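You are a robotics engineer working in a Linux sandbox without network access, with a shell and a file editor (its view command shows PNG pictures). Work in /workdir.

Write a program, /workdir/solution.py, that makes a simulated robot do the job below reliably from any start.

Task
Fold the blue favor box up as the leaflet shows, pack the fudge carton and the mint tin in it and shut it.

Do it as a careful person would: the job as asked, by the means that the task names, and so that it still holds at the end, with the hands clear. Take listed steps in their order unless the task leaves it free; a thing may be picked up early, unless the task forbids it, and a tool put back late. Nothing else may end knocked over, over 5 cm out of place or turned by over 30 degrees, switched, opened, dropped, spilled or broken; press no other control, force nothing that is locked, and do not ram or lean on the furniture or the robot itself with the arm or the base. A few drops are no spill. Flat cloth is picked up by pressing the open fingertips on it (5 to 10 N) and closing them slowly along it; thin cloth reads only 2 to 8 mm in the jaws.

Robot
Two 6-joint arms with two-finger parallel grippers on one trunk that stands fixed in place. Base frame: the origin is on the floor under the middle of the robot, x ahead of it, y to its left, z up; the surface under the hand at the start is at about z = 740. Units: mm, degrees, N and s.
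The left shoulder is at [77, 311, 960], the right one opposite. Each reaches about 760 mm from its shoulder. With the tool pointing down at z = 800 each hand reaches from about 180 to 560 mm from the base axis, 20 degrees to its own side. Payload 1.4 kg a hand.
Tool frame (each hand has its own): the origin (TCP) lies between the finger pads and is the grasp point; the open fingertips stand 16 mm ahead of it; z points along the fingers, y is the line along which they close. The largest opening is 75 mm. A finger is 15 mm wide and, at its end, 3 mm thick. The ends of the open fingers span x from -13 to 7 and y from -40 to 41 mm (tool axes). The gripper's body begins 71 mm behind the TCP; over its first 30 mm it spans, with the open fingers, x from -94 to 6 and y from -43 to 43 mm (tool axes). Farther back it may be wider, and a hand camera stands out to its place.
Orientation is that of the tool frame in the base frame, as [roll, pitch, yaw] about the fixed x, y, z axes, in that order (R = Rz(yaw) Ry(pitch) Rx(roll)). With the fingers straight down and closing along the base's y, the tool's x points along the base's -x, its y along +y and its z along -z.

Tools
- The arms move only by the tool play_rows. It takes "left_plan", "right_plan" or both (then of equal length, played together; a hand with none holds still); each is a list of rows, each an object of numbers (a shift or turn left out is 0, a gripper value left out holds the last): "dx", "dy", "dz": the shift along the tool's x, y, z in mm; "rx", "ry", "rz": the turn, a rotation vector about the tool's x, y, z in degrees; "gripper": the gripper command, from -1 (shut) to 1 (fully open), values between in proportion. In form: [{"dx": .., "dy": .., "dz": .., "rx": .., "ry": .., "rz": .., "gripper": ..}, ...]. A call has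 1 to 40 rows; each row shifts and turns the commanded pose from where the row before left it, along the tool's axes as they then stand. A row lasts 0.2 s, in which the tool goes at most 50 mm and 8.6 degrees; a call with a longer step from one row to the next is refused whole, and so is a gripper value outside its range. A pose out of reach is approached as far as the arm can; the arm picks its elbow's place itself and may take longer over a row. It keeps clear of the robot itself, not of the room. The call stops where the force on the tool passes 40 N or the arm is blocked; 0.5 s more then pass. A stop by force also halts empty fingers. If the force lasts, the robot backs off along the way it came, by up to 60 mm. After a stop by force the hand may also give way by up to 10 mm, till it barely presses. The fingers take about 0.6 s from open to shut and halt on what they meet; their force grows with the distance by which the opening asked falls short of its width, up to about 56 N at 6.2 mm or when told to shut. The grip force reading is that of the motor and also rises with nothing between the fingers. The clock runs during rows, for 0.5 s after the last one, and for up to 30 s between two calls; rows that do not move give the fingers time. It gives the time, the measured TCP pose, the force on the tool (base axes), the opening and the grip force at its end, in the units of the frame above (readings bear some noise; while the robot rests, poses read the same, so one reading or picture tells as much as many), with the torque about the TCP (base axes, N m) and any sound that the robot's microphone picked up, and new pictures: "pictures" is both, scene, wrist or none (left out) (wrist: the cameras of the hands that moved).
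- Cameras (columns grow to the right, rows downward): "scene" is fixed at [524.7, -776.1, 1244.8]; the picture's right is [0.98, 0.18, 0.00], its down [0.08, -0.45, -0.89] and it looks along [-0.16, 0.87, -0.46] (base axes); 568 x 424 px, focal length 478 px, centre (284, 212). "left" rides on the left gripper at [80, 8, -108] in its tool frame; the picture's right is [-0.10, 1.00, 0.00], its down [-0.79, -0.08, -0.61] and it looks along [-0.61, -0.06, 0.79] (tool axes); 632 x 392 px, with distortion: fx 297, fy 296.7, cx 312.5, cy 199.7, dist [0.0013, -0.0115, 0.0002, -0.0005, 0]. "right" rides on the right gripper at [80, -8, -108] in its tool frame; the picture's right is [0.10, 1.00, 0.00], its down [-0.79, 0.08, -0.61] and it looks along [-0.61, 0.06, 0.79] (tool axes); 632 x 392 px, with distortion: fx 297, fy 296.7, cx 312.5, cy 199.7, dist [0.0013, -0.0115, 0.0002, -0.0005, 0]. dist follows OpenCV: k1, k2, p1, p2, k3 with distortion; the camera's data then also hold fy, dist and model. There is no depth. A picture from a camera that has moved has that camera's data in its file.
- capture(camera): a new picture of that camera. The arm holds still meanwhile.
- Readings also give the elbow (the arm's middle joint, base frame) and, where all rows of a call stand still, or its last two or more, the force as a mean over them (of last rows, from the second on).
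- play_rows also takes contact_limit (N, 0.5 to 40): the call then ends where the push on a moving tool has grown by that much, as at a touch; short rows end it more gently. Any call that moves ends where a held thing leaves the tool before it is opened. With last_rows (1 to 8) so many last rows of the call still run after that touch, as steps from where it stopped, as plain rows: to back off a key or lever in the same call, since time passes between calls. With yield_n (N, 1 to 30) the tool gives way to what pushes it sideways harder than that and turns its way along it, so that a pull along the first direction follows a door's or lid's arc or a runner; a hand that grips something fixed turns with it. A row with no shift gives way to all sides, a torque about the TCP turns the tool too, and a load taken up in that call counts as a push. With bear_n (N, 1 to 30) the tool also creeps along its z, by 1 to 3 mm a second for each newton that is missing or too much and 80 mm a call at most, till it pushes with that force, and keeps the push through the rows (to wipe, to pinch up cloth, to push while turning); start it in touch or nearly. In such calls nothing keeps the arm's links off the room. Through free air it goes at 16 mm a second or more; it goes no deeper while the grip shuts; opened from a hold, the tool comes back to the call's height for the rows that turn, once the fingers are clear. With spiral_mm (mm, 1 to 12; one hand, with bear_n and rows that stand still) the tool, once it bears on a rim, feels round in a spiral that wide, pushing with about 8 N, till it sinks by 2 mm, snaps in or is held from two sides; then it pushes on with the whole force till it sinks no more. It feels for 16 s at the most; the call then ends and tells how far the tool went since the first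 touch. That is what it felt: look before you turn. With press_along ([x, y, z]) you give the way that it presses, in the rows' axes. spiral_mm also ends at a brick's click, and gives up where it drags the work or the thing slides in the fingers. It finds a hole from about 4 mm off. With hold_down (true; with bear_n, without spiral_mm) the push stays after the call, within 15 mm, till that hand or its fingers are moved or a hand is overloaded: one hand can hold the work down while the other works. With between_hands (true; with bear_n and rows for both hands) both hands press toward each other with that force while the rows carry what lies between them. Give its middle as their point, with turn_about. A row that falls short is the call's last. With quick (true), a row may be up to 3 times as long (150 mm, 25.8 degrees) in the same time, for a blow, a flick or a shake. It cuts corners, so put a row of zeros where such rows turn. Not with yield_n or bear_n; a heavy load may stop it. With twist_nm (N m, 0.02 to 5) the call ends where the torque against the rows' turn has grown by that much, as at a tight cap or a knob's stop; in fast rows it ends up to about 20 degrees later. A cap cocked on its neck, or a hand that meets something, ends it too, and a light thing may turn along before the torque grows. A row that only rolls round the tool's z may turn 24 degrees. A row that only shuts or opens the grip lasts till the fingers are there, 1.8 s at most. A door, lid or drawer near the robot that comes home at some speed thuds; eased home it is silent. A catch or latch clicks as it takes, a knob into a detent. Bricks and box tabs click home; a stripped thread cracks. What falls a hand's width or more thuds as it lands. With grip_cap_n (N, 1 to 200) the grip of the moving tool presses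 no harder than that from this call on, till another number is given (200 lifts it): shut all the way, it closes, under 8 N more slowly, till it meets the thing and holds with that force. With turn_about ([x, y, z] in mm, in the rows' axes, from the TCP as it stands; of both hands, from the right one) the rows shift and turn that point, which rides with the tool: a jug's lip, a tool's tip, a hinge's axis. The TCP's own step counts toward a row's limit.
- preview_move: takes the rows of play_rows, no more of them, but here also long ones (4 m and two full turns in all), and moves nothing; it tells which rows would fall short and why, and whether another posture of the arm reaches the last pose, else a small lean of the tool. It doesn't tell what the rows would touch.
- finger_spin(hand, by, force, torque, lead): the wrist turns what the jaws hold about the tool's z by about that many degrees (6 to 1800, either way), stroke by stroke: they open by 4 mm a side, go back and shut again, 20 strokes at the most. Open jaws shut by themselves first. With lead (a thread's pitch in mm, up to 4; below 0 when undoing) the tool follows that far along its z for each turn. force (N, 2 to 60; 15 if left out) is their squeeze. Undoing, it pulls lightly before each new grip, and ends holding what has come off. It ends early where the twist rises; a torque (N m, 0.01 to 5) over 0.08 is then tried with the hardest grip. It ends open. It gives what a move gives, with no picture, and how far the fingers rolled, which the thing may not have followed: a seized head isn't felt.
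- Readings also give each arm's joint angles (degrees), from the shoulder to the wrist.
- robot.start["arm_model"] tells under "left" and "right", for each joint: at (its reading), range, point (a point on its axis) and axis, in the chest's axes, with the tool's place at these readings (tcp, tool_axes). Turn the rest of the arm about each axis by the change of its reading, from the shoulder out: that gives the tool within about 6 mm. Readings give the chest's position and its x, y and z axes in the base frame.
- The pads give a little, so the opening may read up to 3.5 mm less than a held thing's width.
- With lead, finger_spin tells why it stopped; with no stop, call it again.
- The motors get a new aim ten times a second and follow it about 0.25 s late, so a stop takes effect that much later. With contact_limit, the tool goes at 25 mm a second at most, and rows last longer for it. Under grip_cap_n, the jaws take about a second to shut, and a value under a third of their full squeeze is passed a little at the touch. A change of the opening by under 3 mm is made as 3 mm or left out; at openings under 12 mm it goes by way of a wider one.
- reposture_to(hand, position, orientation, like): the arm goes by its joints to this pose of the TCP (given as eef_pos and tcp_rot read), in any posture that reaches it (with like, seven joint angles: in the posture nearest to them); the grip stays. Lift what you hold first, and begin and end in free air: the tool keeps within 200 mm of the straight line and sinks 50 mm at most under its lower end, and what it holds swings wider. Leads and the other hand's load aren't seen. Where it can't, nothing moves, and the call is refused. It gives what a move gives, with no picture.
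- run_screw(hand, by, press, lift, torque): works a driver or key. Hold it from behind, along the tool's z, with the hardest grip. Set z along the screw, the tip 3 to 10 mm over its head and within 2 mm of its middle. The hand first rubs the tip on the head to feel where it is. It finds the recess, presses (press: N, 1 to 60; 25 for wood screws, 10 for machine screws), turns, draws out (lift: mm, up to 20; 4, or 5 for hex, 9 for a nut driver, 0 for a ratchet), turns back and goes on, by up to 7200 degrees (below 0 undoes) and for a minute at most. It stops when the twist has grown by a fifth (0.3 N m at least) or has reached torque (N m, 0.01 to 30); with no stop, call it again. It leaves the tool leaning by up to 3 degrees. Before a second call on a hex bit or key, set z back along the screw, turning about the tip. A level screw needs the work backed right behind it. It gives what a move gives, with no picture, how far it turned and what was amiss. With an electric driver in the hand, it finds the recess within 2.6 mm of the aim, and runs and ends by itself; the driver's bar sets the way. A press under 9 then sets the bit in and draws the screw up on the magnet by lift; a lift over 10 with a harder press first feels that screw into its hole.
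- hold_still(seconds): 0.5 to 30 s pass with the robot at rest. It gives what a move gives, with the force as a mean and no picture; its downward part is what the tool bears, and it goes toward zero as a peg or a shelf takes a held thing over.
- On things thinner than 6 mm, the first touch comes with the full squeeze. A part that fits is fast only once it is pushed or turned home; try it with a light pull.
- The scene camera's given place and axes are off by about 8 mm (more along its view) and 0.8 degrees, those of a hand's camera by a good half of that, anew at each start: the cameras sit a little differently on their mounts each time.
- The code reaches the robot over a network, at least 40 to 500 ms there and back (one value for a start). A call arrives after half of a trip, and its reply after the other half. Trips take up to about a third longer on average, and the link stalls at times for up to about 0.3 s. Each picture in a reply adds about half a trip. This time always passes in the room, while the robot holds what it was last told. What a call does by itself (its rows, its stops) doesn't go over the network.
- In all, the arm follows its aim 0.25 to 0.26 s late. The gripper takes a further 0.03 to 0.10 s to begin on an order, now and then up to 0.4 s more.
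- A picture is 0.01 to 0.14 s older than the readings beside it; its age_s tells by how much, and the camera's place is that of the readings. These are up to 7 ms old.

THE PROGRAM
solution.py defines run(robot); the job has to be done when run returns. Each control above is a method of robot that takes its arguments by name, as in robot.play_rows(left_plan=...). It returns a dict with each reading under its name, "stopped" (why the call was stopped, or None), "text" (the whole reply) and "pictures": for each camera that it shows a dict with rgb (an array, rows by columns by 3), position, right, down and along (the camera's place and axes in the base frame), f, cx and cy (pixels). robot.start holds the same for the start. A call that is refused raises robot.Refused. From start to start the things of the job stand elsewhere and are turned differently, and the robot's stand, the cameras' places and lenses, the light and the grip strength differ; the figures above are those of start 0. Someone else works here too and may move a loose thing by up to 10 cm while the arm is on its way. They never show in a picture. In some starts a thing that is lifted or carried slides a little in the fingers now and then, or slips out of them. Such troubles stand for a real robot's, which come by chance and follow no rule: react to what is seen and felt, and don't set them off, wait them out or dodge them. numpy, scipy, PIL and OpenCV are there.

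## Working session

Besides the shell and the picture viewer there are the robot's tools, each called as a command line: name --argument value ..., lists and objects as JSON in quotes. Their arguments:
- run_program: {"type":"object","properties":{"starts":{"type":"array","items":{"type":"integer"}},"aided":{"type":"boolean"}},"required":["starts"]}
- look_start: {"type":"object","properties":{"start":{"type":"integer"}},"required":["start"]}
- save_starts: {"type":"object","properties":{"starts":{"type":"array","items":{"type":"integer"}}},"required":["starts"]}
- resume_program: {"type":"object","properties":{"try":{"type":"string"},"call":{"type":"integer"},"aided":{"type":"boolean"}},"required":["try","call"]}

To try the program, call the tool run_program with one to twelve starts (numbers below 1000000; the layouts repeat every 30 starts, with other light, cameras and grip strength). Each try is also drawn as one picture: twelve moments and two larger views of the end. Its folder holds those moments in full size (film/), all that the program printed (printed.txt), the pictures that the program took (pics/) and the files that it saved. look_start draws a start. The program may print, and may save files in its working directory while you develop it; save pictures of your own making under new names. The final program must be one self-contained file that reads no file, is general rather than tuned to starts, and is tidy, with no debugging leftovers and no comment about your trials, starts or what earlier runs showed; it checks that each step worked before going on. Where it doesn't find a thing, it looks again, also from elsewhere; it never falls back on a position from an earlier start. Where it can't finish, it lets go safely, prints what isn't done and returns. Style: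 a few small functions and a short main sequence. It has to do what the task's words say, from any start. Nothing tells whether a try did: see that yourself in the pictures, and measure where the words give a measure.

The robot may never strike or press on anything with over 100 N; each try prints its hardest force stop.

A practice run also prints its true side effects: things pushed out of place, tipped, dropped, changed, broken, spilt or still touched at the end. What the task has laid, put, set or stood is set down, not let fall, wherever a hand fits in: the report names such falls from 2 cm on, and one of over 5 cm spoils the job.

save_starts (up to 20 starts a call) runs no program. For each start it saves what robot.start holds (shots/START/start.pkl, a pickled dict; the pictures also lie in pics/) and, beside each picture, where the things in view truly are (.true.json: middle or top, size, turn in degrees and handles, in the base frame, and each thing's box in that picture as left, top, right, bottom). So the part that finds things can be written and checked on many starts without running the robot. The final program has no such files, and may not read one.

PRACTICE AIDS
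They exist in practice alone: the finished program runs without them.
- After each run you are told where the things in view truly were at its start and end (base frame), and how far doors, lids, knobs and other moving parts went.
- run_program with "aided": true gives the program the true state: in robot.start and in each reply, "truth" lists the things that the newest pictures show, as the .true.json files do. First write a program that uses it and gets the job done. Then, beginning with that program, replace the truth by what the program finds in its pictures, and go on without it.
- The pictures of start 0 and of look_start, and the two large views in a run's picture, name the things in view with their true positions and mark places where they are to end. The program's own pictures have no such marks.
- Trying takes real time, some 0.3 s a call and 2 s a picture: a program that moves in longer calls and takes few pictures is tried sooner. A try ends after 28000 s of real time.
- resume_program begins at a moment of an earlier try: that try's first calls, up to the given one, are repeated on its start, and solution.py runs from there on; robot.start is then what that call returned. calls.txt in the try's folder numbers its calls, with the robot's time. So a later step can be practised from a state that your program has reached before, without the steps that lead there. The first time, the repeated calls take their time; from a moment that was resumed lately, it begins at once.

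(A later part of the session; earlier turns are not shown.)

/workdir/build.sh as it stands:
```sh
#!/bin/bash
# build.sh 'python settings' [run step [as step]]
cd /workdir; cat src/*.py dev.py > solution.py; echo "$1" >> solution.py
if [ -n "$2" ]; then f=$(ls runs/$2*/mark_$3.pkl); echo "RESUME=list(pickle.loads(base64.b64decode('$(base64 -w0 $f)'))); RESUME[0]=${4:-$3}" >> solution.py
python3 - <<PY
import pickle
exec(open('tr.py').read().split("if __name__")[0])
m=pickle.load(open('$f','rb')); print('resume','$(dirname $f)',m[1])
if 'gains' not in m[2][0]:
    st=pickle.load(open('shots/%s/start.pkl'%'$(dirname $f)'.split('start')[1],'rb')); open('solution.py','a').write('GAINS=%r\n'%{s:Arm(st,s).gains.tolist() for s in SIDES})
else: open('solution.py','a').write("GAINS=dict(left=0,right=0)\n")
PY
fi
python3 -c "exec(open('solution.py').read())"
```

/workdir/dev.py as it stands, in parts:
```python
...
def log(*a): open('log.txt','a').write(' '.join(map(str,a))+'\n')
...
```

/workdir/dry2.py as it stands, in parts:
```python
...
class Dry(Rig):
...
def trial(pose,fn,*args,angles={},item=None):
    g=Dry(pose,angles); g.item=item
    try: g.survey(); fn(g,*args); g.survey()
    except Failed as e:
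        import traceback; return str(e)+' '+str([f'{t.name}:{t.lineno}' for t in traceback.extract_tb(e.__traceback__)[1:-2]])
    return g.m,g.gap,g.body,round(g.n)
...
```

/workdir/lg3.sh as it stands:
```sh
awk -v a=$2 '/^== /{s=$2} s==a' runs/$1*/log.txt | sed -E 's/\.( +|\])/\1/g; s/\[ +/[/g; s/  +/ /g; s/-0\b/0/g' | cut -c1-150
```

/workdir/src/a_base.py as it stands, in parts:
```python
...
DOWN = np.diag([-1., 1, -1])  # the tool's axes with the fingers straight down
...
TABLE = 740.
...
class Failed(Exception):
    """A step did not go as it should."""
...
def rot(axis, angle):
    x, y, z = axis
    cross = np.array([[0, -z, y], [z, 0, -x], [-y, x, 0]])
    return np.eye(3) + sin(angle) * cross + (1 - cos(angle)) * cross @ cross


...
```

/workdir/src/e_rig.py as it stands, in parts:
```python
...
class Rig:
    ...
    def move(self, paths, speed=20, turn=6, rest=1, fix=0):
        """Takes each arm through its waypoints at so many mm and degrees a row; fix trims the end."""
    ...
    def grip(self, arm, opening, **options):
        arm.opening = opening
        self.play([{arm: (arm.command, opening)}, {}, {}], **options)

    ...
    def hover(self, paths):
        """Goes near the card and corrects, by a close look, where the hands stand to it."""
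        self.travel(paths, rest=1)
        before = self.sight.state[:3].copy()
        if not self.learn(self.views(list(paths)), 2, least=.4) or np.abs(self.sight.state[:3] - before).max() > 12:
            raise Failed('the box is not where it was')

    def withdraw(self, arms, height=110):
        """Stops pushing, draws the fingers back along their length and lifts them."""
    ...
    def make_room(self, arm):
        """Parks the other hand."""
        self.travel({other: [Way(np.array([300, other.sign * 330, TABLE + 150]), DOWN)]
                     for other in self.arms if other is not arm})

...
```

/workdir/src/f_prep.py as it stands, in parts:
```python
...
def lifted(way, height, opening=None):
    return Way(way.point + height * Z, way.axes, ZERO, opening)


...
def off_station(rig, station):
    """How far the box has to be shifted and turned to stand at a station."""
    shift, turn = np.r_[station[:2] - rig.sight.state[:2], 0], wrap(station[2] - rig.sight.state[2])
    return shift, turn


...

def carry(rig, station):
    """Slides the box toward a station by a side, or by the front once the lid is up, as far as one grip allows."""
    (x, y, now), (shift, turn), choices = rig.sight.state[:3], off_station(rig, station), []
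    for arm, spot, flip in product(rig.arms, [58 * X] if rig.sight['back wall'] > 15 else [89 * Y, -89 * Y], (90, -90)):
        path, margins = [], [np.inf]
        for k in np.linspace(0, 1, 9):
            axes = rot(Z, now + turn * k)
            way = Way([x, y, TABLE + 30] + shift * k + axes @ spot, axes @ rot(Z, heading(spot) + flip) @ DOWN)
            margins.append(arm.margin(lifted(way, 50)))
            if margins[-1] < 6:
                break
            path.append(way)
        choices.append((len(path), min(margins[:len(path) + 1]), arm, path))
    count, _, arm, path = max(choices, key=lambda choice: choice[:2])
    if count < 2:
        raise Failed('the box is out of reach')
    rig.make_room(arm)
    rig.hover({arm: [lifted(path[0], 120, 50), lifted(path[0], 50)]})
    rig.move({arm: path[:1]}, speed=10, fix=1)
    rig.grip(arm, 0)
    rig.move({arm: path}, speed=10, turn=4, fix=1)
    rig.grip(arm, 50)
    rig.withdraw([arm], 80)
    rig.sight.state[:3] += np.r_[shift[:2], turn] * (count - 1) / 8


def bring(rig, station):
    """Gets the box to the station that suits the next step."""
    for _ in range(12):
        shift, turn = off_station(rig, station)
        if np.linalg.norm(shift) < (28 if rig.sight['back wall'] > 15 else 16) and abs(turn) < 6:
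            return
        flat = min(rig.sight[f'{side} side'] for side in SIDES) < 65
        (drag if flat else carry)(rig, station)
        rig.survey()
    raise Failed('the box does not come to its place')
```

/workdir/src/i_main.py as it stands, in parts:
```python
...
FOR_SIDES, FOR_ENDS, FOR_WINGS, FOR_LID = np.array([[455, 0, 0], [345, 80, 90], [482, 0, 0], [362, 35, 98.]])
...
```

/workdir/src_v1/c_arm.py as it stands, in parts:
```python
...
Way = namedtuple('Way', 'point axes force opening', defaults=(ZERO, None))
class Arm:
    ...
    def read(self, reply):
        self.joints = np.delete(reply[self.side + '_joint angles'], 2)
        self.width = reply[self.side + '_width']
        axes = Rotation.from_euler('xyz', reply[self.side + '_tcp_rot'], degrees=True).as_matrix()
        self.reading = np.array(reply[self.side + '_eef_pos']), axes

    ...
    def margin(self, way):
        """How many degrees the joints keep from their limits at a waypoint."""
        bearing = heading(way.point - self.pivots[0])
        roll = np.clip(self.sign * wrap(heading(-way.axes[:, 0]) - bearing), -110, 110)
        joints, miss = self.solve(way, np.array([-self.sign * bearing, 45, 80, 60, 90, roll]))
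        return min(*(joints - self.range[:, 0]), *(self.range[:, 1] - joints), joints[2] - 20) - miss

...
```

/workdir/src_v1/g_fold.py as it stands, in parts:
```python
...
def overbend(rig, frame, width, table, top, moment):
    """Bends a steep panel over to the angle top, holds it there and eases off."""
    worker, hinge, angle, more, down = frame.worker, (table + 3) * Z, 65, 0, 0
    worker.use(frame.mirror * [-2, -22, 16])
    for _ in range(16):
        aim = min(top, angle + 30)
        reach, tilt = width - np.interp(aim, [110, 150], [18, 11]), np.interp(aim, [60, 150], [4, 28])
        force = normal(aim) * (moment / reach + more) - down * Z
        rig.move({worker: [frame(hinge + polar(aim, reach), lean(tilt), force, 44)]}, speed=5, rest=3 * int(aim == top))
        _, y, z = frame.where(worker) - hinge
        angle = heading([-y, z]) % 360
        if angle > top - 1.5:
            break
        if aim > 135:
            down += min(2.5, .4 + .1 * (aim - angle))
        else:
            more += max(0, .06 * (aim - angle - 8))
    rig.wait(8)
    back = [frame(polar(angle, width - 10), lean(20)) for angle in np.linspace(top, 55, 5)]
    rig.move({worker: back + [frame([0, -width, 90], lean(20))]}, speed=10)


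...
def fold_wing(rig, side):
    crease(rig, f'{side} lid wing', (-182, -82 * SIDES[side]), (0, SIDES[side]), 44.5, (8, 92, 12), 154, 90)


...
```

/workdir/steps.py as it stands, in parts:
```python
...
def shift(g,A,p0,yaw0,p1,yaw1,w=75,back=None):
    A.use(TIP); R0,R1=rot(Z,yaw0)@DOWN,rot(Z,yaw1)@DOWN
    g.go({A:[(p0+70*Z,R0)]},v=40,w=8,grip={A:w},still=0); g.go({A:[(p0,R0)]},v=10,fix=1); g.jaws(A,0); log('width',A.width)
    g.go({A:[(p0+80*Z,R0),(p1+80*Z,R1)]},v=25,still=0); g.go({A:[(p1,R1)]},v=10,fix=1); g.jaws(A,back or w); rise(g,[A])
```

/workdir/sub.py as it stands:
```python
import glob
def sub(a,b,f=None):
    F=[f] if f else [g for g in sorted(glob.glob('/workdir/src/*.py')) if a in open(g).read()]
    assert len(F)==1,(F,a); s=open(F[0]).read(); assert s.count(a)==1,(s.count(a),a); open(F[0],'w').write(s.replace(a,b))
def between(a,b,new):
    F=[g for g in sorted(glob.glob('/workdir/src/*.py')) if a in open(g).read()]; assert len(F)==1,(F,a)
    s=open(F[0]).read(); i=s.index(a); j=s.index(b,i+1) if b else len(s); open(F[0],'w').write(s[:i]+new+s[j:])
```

resume_program --try "117_start49" --call 396 --aided true

```text
start 49: the program ran to its end; ended at 1101 s after 35 calls; force stops 0; side effects: none; picture: runs/118_start49/film.png
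truly, at the start (base frame, mm): blue favor box middle [423.0, 166.0, 741.0], turned -88.0 degrees; fudge carton middle [405.0, 365.0, 749.0], turned -106.0 degrees; blue favor box inside top [425.0, 167.0, 743.0], turned -88.0 degrees; mint tin middle [509.0, -180.0, 749.0], turned -142.0 degrees; blue favor box left front ear middle [332.0, 276.0, 741.0], turned to -0.0 degrees (shut 90.0, open 0.0); blue favor box wall top middle [307.0, 163.0, 741.0], turned to -0.0 degrees (shut 90.0, open 0.0); blue favor box front wall middle [336.0, 164.0, 741.0], turned to -0.0 degrees (shut 90.0, open 0.0); blue favor box inner wall middle [279.0, 162.0, 741.0], turned to -0.0 degrees (shut 90.0, open 0.0); blue favor box left side middle [420.0, 279.0, 741.0], turned to -0.0 degrees (shut 90.0, open 0.0); blue favor box right front ear middle [339.0, 52.0, 741.0], turned to -0.0 degrees (shut 90.0, open 0.0); blue favor box left back ear middle [506.0, 281.0, 741.0], turned to 0.0 degrees (shut 90.0, open 0.0); blue favor box back wall middle [510.0, 169.0, 741.0], turned to -0.0 degrees (shut 90.0, open 0.0); blue favor box right side middle [427.0, 54.0, 741.0], turned to -0.0 degrees (shut 90.0, open 0.0); blue favor box right back ear middle [514.0, 57.0, 741.0], turned to 0.0 degrees (shut 90.0, open 0.0); blue favor box left lid wing middle [592.0, 273.0, 741.0], turned to 0.0 degrees (shut 90.0, open 0.0); blue favor box lid middle [592.0, 172.0, 741.0], turned to -0.0 degrees (shut 90.0, open 0.0)
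truly, at the end (base frame, mm): blue favor box middle [488.0, 2.0, 742.0], turned 90.0 degrees; fudge carton middle [384.0, 411.0, 749.0], turned 179.0 degrees; blue favor box inside top [486.0, 2.0, 743.0], turned 90.0 degrees; mint tin middle [383.0, -412.0, 749.0], turned -156.0 degrees; blue favor box left back ear middle [428.0, -56.0, 767.0], turned to 87.8 degrees (shut 90.0, open 0.0); blue favor box left lid wing middle [315.0, -75.0, 760.0], turned to 102.9 degrees (shut 90.0, open 0.0); blue favor box left side middle [487.0, -84.0, 767.0], turned to 91.1 degrees (shut 90.0, open 0.0); blue favor box back wall middle [400.0, 2.0, 742.0], turned to -0.1 degrees (shut 90.0, open 0.0); blue favor box right back ear middle [429.0, 60.0, 767.0], turned to 88.8 degrees (shut 90.0, open 0.0); blue favor box lid middle [318.0, 2.0, 742.0], turned to -0.1 degrees (shut 90.0, open 0.0); blue favor box wall top middle [546.0, 1.0, 793.0], turned to 83.8 degrees (shut 90.0, open 0.0); blue favor box inner wall middle [542.0, 1.0, 768.0], turned to 95.3 degrees (shut 90.0, open 0.0); blue favor box right lid wing middle [316.0, 80.0, 760.0], turned to 103.0 degrees (shut 90.0, open 0.0); blue favor box front wall middle [550.0, 1.0, 767.0], turned to 89.5 degrees (shut 90.0, open 0.0); blue favor box right side middle [488.0, 88.0, 767.0], turned to 90.5 degrees (shut 90.0, open 0.0); blue favor box lid flap middle [241.0, 3.0, 742.0], turned to 0.3 degrees (shut 90.0, open 0.0)
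truly, parts that move: blue favor box left front ear turns from 90 (shut) to 0 (open) degrees: -0 at the start, -62.9 to 150.2 on the way, 89.6 at the end; blue favor box wall top turns from 90 (shut) to 0 (open) degrees: -0 at the start, -0 to 98.4 on the way, 83.8 at the end; blue favor box front wall turns from 90 (shut) to 0 (open) degrees: -0 at the start, -0.2 to 90.5 on the way, 89.5 at the end; blue favor box inner wall turns from 90 (shut) to 0 (open) degrees: -0 at the start, -1.3 to 111.5 on the way, 95.3 at the end; blue favor box left side turns from 90 (shut) to 0 (open) degrees: -0 at the start, -0 to 156.6 on the way, 91.1 at the end; blue favor box right front ear turns from 90 (shut) to 0 (open) degrees: -0 at the start, -36 to 150.5 on the way, 89.6 at the end; blue favor box left back ear turns from 90 (shut) to 0 (open) degrees: 0 at the start, -64.3 to 148.1 on the way, 87.8 at the end; blue favor box back wall turns from 90 (shut) to 0 (open) degrees: -0 at the start, -4.9 to 0.5 on the way, -0.1 at the end
```

```bash
cd /workdir; ./lg3.sh 118 12; ./build.sh "VERB=2; KEEP=1; STOP=5; TRIES=3; WATCH=('lift','meet','overbend')" 117_start43 5
```

```text
== 12 fold the right lid wing call 396 t 0
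 #398 step lr ok 0.84 [482 3 360] err [-6 -1 0] wt=90/84 rlw=2/0 1s
 #400 hold rl ok 0.87 [482 4 360] err [-6 0 0] wt=91/84 1s
 #404 meet l ok 0.65 [482 4 360] err [-6 0 0] wt=91/84 0s
 #413 meet l ok 0.69 [482 3 360] err [-6 1 0] wt=91/84 0s
 421 overbend:8 l[-4 -3 23] d[-4 -6 0] w44 F[5 0 -2] fw=90 wt=84 iw=95 ls=91 lfe=90 lbe=88 llw=103 rs=91 rfe=90 rbe=89 rlw=83 
 422 overbend:8 l[-4 -2 21] d[-4 -13 1] w44 F[4 -1 1] rlw=85 
 423 overbend:8 l[-4 1 21] d[-4 -10 1] w44 F[3 -1 0] rlw=95 
 424 overbend:8 l[-5 8 20] d[-5 -8 0] w44 F[2 -1 0] rlw=114 
 425 overbend:8 l[-4 19 9] d[-4 -5 -7] w44 F[-1 -2 6] rlw=157 
 426 overbend:8 l[-5 20 4] d[-5 -10 -6] w44 F[0 -2 10] rlw=172 
 428 overbend:19 l[3 -47 91] d[3 -2 1] w44 F[-1 1 -4] rlw=103 
 #431 step lr ok 0.84 [482 3 360] err [-6 1 0] wt=91/84 rlw=102/103 1s
END call 431 t 1100.6 pics 5
resume runs/117_start43 169
```

resume_program --try "117_start43" --call 169 --aided true

```text
start 43: the program ran to its end; ended at 510 s after 60 calls; force stops 0; side effects: none; picture: runs/119_start43/film.png
truly, at the start (base frame, mm): blue favor box middle [360.0, 47.0, 741.0], turned -88.0 degrees; fudge carton middle [484.0, 260.0, 749.0], turned 25.0 degrees; blue favor box inside top [362.0, 47.0, 743.0], turned -88.0 degrees; mint tin middle [432.0, -319.0, 749.0], turned 113.0 degrees; blue favor box right front ear middle [276.0, -67.0, 741.0], turned to -0.0 degrees (shut 90.0, open 0.0); blue favor box right side middle [363.0, -65.0, 741.0], turned to -0.0 degrees (shut 90.0, open 0.0); blue favor box right back ear middle [450.0, -62.0, 741.0], turned to 0.0 degrees (shut 90.0, open 0.0); blue favor box front wall middle [273.0, 45.0, 741.0], turned to -0.0 degrees (shut 90.0, open 0.0); blue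 favor box wall top middle [244.0, 44.0, 741.0], turned to -0.0 degrees (shut 90.0, open 0.0); blue favor box inner wall middle [216.0, 43.0, 741.0], turned to -0.0 degrees (shut 90.0, open 0.0); blue favor box back wall middle [447.0, 50.0, 741.0], turned to -0.0 degrees (shut 90.0, open 0.0); blue favor box right lid wing middle [535.0, -48.0, 741.0], turned to 0.0 degrees (shut 90.0, open 0.0); blue favor box left front ear middle [269.0, 157.0, 741.0], turned to -0.0 degrees (shut 90.0, open 0.0); blue favor box lid middle [529.0, 52.0, 741.0], turned to -0.0 degrees (shut 90.0, open 0.0); blue favor box left side middle [357.0, 160.0, 741.0], turned to -0.0 degrees (shut 90.0, open 0.0); blue favor box left back ear middle [444.0, 162.0, 741.0], turned to 0.0 degrees (shut 90.0, open 0.0)
truly, at the end (base frame, mm): blue favor box middle [432.0, 4.0, 741.0], turned 87.0 degrees; fudge carton middle [320.0, 413.0, 749.0], turned 0.0 degrees; blue favor box inside top [430.0, 4.0, 743.0], turned 87.0 degrees; blue favor box left back ear middle [344.0, -94.0, 767.0], turned to -34.5 degrees (shut 90.0, open 0.0); blue favor box left side middle [427.0, -82.0, 767.0], turned to 90.2 degrees (shut 90.0, open 0.0); blue favor box back wall middle [345.0, 9.0, 742.0], turned to 0.1 degrees (shut 90.0, open 0.0); blue favor box right back ear middle [353.0, 106.0, 767.0], turned to -21.4 degrees (shut 90.0, open 0.0); blue favor box left front ear middle [508.0, -103.0, 767.0], turned to -33.4 degrees (shut 90.0, open 0.0); blue favor box left lid wing middle [254.0, -87.0, 742.0], turned to 0.4 degrees (shut 90.0, open 0.0); blue favor box lid middle [263.0, 13.0, 742.0], turned to -0.1 degrees (shut 90.0, open 0.0); blue favor box right side middle [437.0, 90.0,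 767.0], turned to 89.6 degrees (shut 90.0, open 0.0); blue favor box front wall middle [519.0, -1.0, 741.0], turned to -0.0 degrees (shut 90.0, open 0.0); blue favor box right lid wing middle [266.0, 114.0, 742.0], turned to 0.5 degrees (shut 90.0, open 0.0); blue favor box wall top middle [548.0, -3.0, 742.0], turned to 0.2 degrees (shut 90.0, open 0.0); blue favor box right front ear middle [523.0, 96.0, 767.0], turned to -21.5 degrees (shut 90.0, open 0.0); blue favor box lid flap middle [185.0, 18.0, 741.0], turned to -0.0 degrees (shut 90.0, open 0.0)
truly, parts that move: blue favor box right front ear turns from 90 (shut) to 0 (open) degrees: -0 at the start, -44.2 to 0.3 on the way, -21.5 at the end; blue favor box right side turns from 90 (shut) to 0 (open) degrees: -0 at the start, -0 to 150.8 on the way, 89.6 at the end; blue favor box right back ear turns from 90 (shut) to 0 (open) degrees: 0 at the start, -44.2 to 0.4 on the way, -21.4 at the end; blue favor box front wall turns from 90 (shut) to 0 (open) degrees: -0 at the start, -0 to 0.1 on the way, -0 at the end; blue favor box wall top turns from 90 (shut) to 0 (open) degrees: -0 at the start, -0.1 to 0.3 on the way, 0.2 at the end; blue favor box inner wall turns from 90 (shut) to 0 (open) degrees: -0 at the start, -0 to 0.1 on the way, 0.1 at the end; blue favor box back wall turns from 90 (shut) to 0 (open) degrees: -0 at the start, -0.1 to 0.1 on the way, 0.1 at the end; blue favor box right lid wing turns from 90 (shut) to 0 (open) degrees: 0 at the start, 0 to 0.6 on the way, 0.5 at the end
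Trouble while trying to fold the right side: the panel slipped off the finger
```

```bash
cd /workdir; ./lg3.sh 119 5
```

```text
== 5 fold the right side call 169 t 0
 #171 step lr ok 0.85 [444 1 357] err [12 -1 0] lfe=-21/-34 lbe=-14/-34 rs=0/0 1s
 #173 hold rl ok 0.89 [444 2 357] err [12 0 0] lbe=-14/-34 1s
 176 meet:4 l[1 -66 31] d[1 0 1] w56 F[1 1 2] ls=93 lfe=-34 lbe=-34 
 #177 meet l ok 0.85 [445 3 357] err [13 0 0] lbe=-14/-34 0s
 178 meet:5 l[0 -65 -1] d[0 1 -1] w55 F[1 0 11] 
 179 meet:11 l[-1 -46 0] d[-1 3 1] w56 F[-7 -9 6] 
 180 lift:16 l[-2 -46 6] d[-2 -1 -6] w56 F[-8 -12 0] rs=7 
 181 lift:16 l[-2 -43 15] d[-2 -3 -8] w56 F[-9 -12 0] rs=18 
 182 lift:16 l[-1 13 28] d[-1 46 -5] w56 F[-9 -4 1] rs=6 
 TROUBLE #182 the panel slipped off the finger ['step:1305', 'fold_side:1018', 'crease:1009', 'nip:965', 'lift:959']
 #190 step lr ok 0.92 [444 1 357] err [13 -1 0] lbe=-14/-34 rs=6/6 1s
 #192 hold rl ok 0.88 [443 2 357] err [12 0 0] lbe=-14/-34 1s
 195 meet:4 l[0 -65 30] d[0 1 0] w56 F[0 0 2] ls=90 
 #196 meet l ok 0.83 [444 3 357] err [12 0 0] lbe=-14/-34 0s
 197 meet:5 l[2 -68 -1] d[2 -1 -1] w55 F[0 0 11] 
 198 meet:11 l[0 -46 -1] d[0 3 0] w56 F[-9 -10 8] 
 199 lift:16 l[0 -44 8] d[0 1 -4] w56 F[-7 -11 0] rs=15 
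 200 lift:16 l[1 -40 19] d[1 -1 -3] w56 F[-8 -12 1] rs=26 
 201 lift:16 l[3 -37 25] d[3 -4 -5] w56 F[-9 -13 2] rs=34 
 204 meet:4 l[0 -65 34] d[0 0 4] w56 F[-2 -1 3] rs=15 
 #205 meet l ok 0.80 [444 3 357] err [12 0 0] lbe=-14/-34 0s
 206 meet:5 l[0 -65 0] d[0 0 0] w56 F[2 -1 11] 
 207 meet:11 l[-1 -46 0] d[-1 2 0] w56 F[-4 -7 6] 
 208 lift:16 l[-1 -43 8] d[-1 -1 -3] w56 F[-7 -10 2] rs=25 
 209 lift:16 l[-1 -37 19] d[-1 -3 -3] w56 F[-1 -6 -3] rs=38 
 210 lift:16 l[-1 -31 26] d[-1 -6 -4] w56 F[-8 -8 0] rs=50 
 211 lift:16 l[-2 -21 33] d[-2 -6 -3] w56 F[-9 -7 0] rs=64 
 212 lift:16 l[-2 -9 38] d[-2 -1 0] w56 F[-10 -8 1] rs=79 
 213 overbend:8 l[-3 4 37] d[-3 1 1] w44 F[9 1 -1] rs=92 
 214 overbend:8 l[-3 23 32] d[-3 1 0] w44 F[-1 -2 4] rs=124 
 215 overbend:8 l[-3 29 27] d[-3 -6 5] w44 F[-1 -3 8] rs=137 rfe=-5 rbe=-5 
 216 overbend:8 l[-3 30 25] d[-3 -5 3] w44 F[-3 -3 10] rs=140 rfe=-11 rbe=-11 
 217 overbend:8 l[-3 31 25] d[-3 -5 3] w44 F[-3 -3 10] rfe=-12 rbe=-12 
 218 overbend:8 l[-3 31 24] d[-3 -5 2] w44 F[0 -2 10] 
 219 overbend:8 l[-3 31 23] d[-3 -4 1] w44 F[-4 -4 12] rs=143 rfe=-18 rbe=-18 BOX[0 -1 0 0]
 220 overbend:8 l[-3 31 23] d[-3 -4 1] w44 F[-2 -2 12] rfe=-20 rbe=-20 
 221 overbend:8 l[-3 31 22] d[-3 -4 0] w44 F[-3 -3 13] rs=145 rfe=-24 rbe=-24 
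 222 overbend:8 l[-3 31 21] d[-3 -4 -1] w44 F[1 -2 14] rfe=-26 rbe=-26 
 223 overbend:8 l[-3 32 21] d[-3 -4 -1] w44 F[-2 -3 15] rs=147 
 224 overbend:8 l[-3 32 20] d[-3 -4 -1] w44 F[-3 -4 15] rfe=-28 rbe=-28 
 226 overbend:19 l[0 -54 85] d[0 -2 -5] w44 F[1 1 -4] rs=90 rfe=-22 rbe=-21 
 #229 step lr ok 0.85 [443 2 357] err [11 -2 0] lbe=-18/-34 rs=89/90 1s
END call 229 t 510.0 pics 8
```

```bash
cd /workdir; cat > t22.py <<'EOF'
exec(open('dry2.py').read().split("if __name__")[0])
def choices(pose,station,spots):
    g=Dry(pose,{'left side':88,'right side':88})
    (x, y, now), (shift, turn) = g.sight.state[:3], off_station(g, station)
    for arm, spot, flip in product(g.arms, spots, (90, -90)):
        ms=[]
        for k in np.linspace(0, 1, 9):
            axes = rot(Z, now + turn * k)
            way = Way([x, y, TABLE + 30] + shift * k + axes @ spot, axes @ rot(Z, 90*np.sign(spot[1])*(abs(spot[1])>50) + flip) @ DOWN)
            ms.append(arm.margin(lifted(way, 50)))
        if ms[0]>0: print(arm.side,spot,flip,np.array(ms))
S=[np.array([u,v,0.]) for u in (-30,0,30) for v in (89,-89)]+[58*X]
for p,s in (((487,-5,0),FOR_LID),((455,0,0),FOR_ENDS),((345,85,90),FOR_WINGS)):
    print(p); choices(np.array(p,float),s,S)
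EOF
python3 t22.py
```

```text
(487, -5, 0)
left [-30.  89.   0.] -90 [  18.   26.   32.   36.   34.   18.   -5.  -63. -118.]
left [ 0. 89.  0.] -90 [   6.   21.   29.   34.   38.   23.    6.  -49. -108.]
right [-30. -89.   0.] 90 [ 20.  18.  15.  12.   8.  -2. -30. -30. -28.]
right [  0. -89.   0.] 90 [  9. -23. -27. -26. -31. -36. -39. -39. -36.]
(455, 0, 0)
left [-30.  89.   0.] -90 [ 26.  31.  36.  39.  40.  26.  11. -23. -74.]
left [ 0. 89.  0.] -90 [ 19.  27.  33.  38.  41.  31.  17.  -4. -58.]
left [30. 89.  0.] -90 [  9.  22.  30.  36.  40.  36.  23.   8. -40.]
right [-30. -89.   0.] 90 [ 26.  24.  21.  18.  14.   9. -30. -25. -29.]
right [  0. -89.   0.] 90 [ 20.  16.  11.  -5. -27. -29. -41. -53. -64.]
right [ 30. -89.   0.] 90 [   9.  -30.  -27.  -41.  -58.  -73.  -86.  -96. -103.]
(345, 85, 90)
left [-30.  89.   0.] 90 [  41.   41.   42.   42.   29.   14.  -12.  -65. -115.]
left [-30. -89.   0.] -90 [ 23.  19.  14.   9.   0. -31. -30. -35. -56.]
left [ 0. 89.  0.] 90 [  43.   43.   43.   39.   24.    9.  -26.  -76. -122.]
left [  0. -89.   0.] 90 [   2.   13.   22.   13.  -26.  -48.  -82. -109. -131.]
left [  0. -89.   0.] -90 [ 27.  22.  17.  11.  -5. -29. -23. -41. -78.]
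left [30. 89.  0.] 90 [  45.   45.   44.   34.   19.    5.  -39.  -85. -129.]
left [ 30. -89.   0.] 90 [   7.   16.   22.   12.  -25.  -68. -108. -141. -167.]
left [ 30. -89.   0.] -90 [  30.   25.   19.   13.  -29.  -24.  -37.  -68. -104.]
left [58.  0.  0.] -90 [  40.   36.   31.   25.   18.    4.  -32.  -70. -105.]
right [-30.  89.   0.] -90 [ 29.  26.  22.  17.  10. -28. -38. -67. -96.]
right [ 0. 89.  0.] -90 [  23.   19.   13.  -31.  -29.  -54.  -83. -109. -133.]
right [30. 89.  0.] -90 [  16.    7.  -25.  -46.  -75. -103. -128. -150. -170.]
```

```bash
cd /workdir; python3 - <<'EOF'
from sub import *
between('def carry(rig', 'def bring(', '''def carry(rig, station):
    """Slides the box toward a station by a side, or by the front once the lid is up, as far as one grip allows."""
    (x, y, now), (shift, turn), choices = rig.sight.state[:3], off_station(rig, station), []
    grips = list(product([u * X + v * Y for u in (0, -30) for v in (89, -89)], (0, 180)))
    if rig.sight['back wall'] > 15:
        grips = list(product([58 * X], (90, -90)))
    for arm, (spot, swing), pitch in product(rig.arms, grips, (0, 22, -22)):
        path, least, tool = [], np.inf, rot(Z, swing) @ rot(Y, pitch) @ DOWN
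        for k in np.linspace(0, 1, 9):
            axes = rot(Z, now + turn * k)
            way = Way([x, y, TABLE + 30] + shift * k + axes @ spot, axes @ tool)
            margin = arm.margin(lifted(way, 50))
            if margin < 6:
                break
            path, least = path + [way], min(least, margin)
        choices.append((len(path) > 1 and not pitch, len(path), least, arm, path))
    _, count, _, arm, path = max(choices, key=lambda choice: choice[:3])
    if count < 2:
        raise Failed('the box is out of reach')
    rig.make_room(arm)
    rig.hover({arm: [lifted(path[0], 120, 50), lifted(path[0], 50)]})
    rig.move({arm: path[:1]}, speed=10, fix=1)
    rig.grip(arm, 0)
    rig.move({arm: path}, speed=10, turn=4, fix=1)
    rig.grip(arm, 50)
    rig.withdraw([arm], 80)
    rig.sight.state[:3] += np.r_[shift[:2], turn] * (count - 1) / 8


''')
sub("np.interp(aim, [110, 150], [18, 11])","np.interp(aim, [110, 150], [13, 10])")
sub("(8, 92, 12), 154, 90)","(8, 92, 12), 152, 90)")
EOF
cat > t23.py <<'EOF'
exec(open('dry2.py').read().split("if __name__")[0])
import time
up={'left side':88,'right side':88}
for a,b in((FOR_SIDES,FOR_ENDS),(FOR_ENDS,FOR_WINGS),(FOR_WINGS,FOR_LID)):
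  for d in ([0,0,0],[14,0,0],[60,0,0],[100,0,0],[70,70,0],[70,-70,0],[-80,0,0],[0,100,0],[0,-100,0]):
    t=time.time(); print(a+d,trial(a+d,bring,b,angles=up),round(time.time()-t))
EOF
python3 t23.py | cut -c1-170
```

```text
[455.   0.   0.] ((12, 'left', 4, 'carry:188'), (93, 'overlook:109', 5, 5), (90, 'left', 'carry:191'), 53) 1
[469.   0.   0.] ((14, 'left', 4, 'carry:188'), (93, 'overlook:109', 5, 5), (93, 'left', 'carry:191'), 53) 1
[515.   0.   0.] ((12, 'left', 6, 'carry:191'), (93, 'overlook:109', 5, 5), (93, 'left', 'carry:191'), 54) 1
[555.   0.   0.] ((19, 'right', 4, 'overlook:109'), (93, 'overlook:109', 5, 5), (132, 'left', 'make_room:102'), 30) 1
[525.  70.   0.] ((15, 'left', 4, 'carry:188'), (96, 'overlook:109', 5, 5), (95, 'left', 'carry:191'), 54) 1
[525. -70.   0.] ((8, 'right', 4, 'carry:193'), (96, 'overlook:109', 5, 5), (100, 'left', 'carry:191'), 52) 1
[375.   0.   0.] ((10, 'right', 4, 'carry:188'), (75, 'carry:191', 6, 17), (65, 'right', 'carry:191'), 30) 1
[455. 100.   0.] ((9, 'left', 6, 'carry:191'), (96, 'overlook:109', 5, 5), (99, 'left', 'carry:191'), 54) 1
[ 455. -100.    0.] ((14, 'left', 4, 'overlook:109'), (98, 'overlook:109', 5, 5), (93, 'right', 'carry:191'), 31) 1
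[345.  80.  90.] ((13, 'left', 6, 'carry:191'), (97, 'overlook:109', 5, 5), (93, 'left', 'carry:189'), 53) 1
[359.  80.  90.] ((13, 'left', 6, 'carry:191'), (97, 'overlook:109', 5, 5), (106, 'left', 'carry:189'), 53) 1
[405.  80.  90.] ((11, 'left', 6, 'carry:191'), (97, 'overlook:109', 5, 5), (126, 'left', 'carry:189'), 53) 1
[445.  80.  90.] ((9, 'left', 6, 'carry:191'), (97, 'overlook:109', 5, 5), (132, 'right', 'make_room:102'), 53) 1
[415. 150.  90.] ((5, 'left', 6, 'carry:188'), (97, 'overlook:109', 5, 5), (132, 'right', 'make_room:102'), 33) 1
[415.  10.  90.] ((12, 'left', 4, 'carry:188'), (97, 'overlook:109', 5, 5), (130, 'left', 'carry:189'), 53) 1
[265.  80.  90.] ((10, 'right', 4, 'carry:188'), (97, 'overlook:109', 5, 5), (132, 'left', 'make_room:102'), 30) 1
[345. 180.  90.] ((6, 'left', 6, 'carry:189'), (97, 'overlook:109', 5, 5), (86, 'left', 'carry:191'), 34) 1
[345. -20.  90.] ((15, 'left', 4, 'overlook:109'), (97, 'overlook:109', 5, 5), (132, 'left', 'make_room:102'), 30) 1
[482.   0.   0.] ((5, 'left', 6, 'carry:191'), (93, 'overlook:109', 5, 5), (102, 'left', 'carry:191'), 54) 1
[496.   0.   0.] ((15, 'left', 4, 'carry:188'), (93, 'overlook:109', 5, 5), (102, 'left', 'carry:191'), 55) 1
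[542.   0.   0.] ((19, 'left', 4, 'overlook:109'), (93, 'overlook:109', 5, 5), (132, 'left', 'make_room:102'), 32) 1
[582.   0.   0.] ((19, 'left', 4, 'overlook:109'), (93, 'overlook:109', 5, 5), (132, 'left', 'make_room:102'), 32) 1
[552.  70.   0.] ((16, 'right', 4, 'overlook:109'), (101, 'overlook:109', 5, 5), (132, 'left', 'make_room:102'), 32) 1
[552. -70.   0.] ((16, 'left', 4, 'overlook:109'), (101, 'overlook:109', 5, 5), (132, 'left', 'make_room:102'), 32) 1
[402.   0.   0.] ((10, 'right', 4, 'carry:193'), (93, 'overlook:109', 5, 5), (102, 'left', 'carry:191'), 52) 1
[482. 100.   0.] ((9, 'left', 6, 'carry:191'), (96, 'overlook:109', 5, 5), (102, 'left', 'carry:191'), 54) 1
[ 482. -100.    0.] ((10, 'right', 4, 'carry:193'), (96, 'overlook:109', 5, 5), (105, 'left', 'carry:191'), 52) 1
```

```bash
cd /workdir; ./build.sh "VERB=0; KEEP=1"; cat > an.sh <<'EOF'
#!/bin/bash
for d in /workdir/runs/$1*; do echo $(basename $d) $(grep -E "step lr" $d/log.txt | grep -oE " (llw|rlw|ls|rs|lf)=[0-9]+/[0-9]{2,3}" | head -9 | sed -E 's/=[0-9]+\//=/'); done
EOF
chmod +x an.sh
```

```text
(no output)
```

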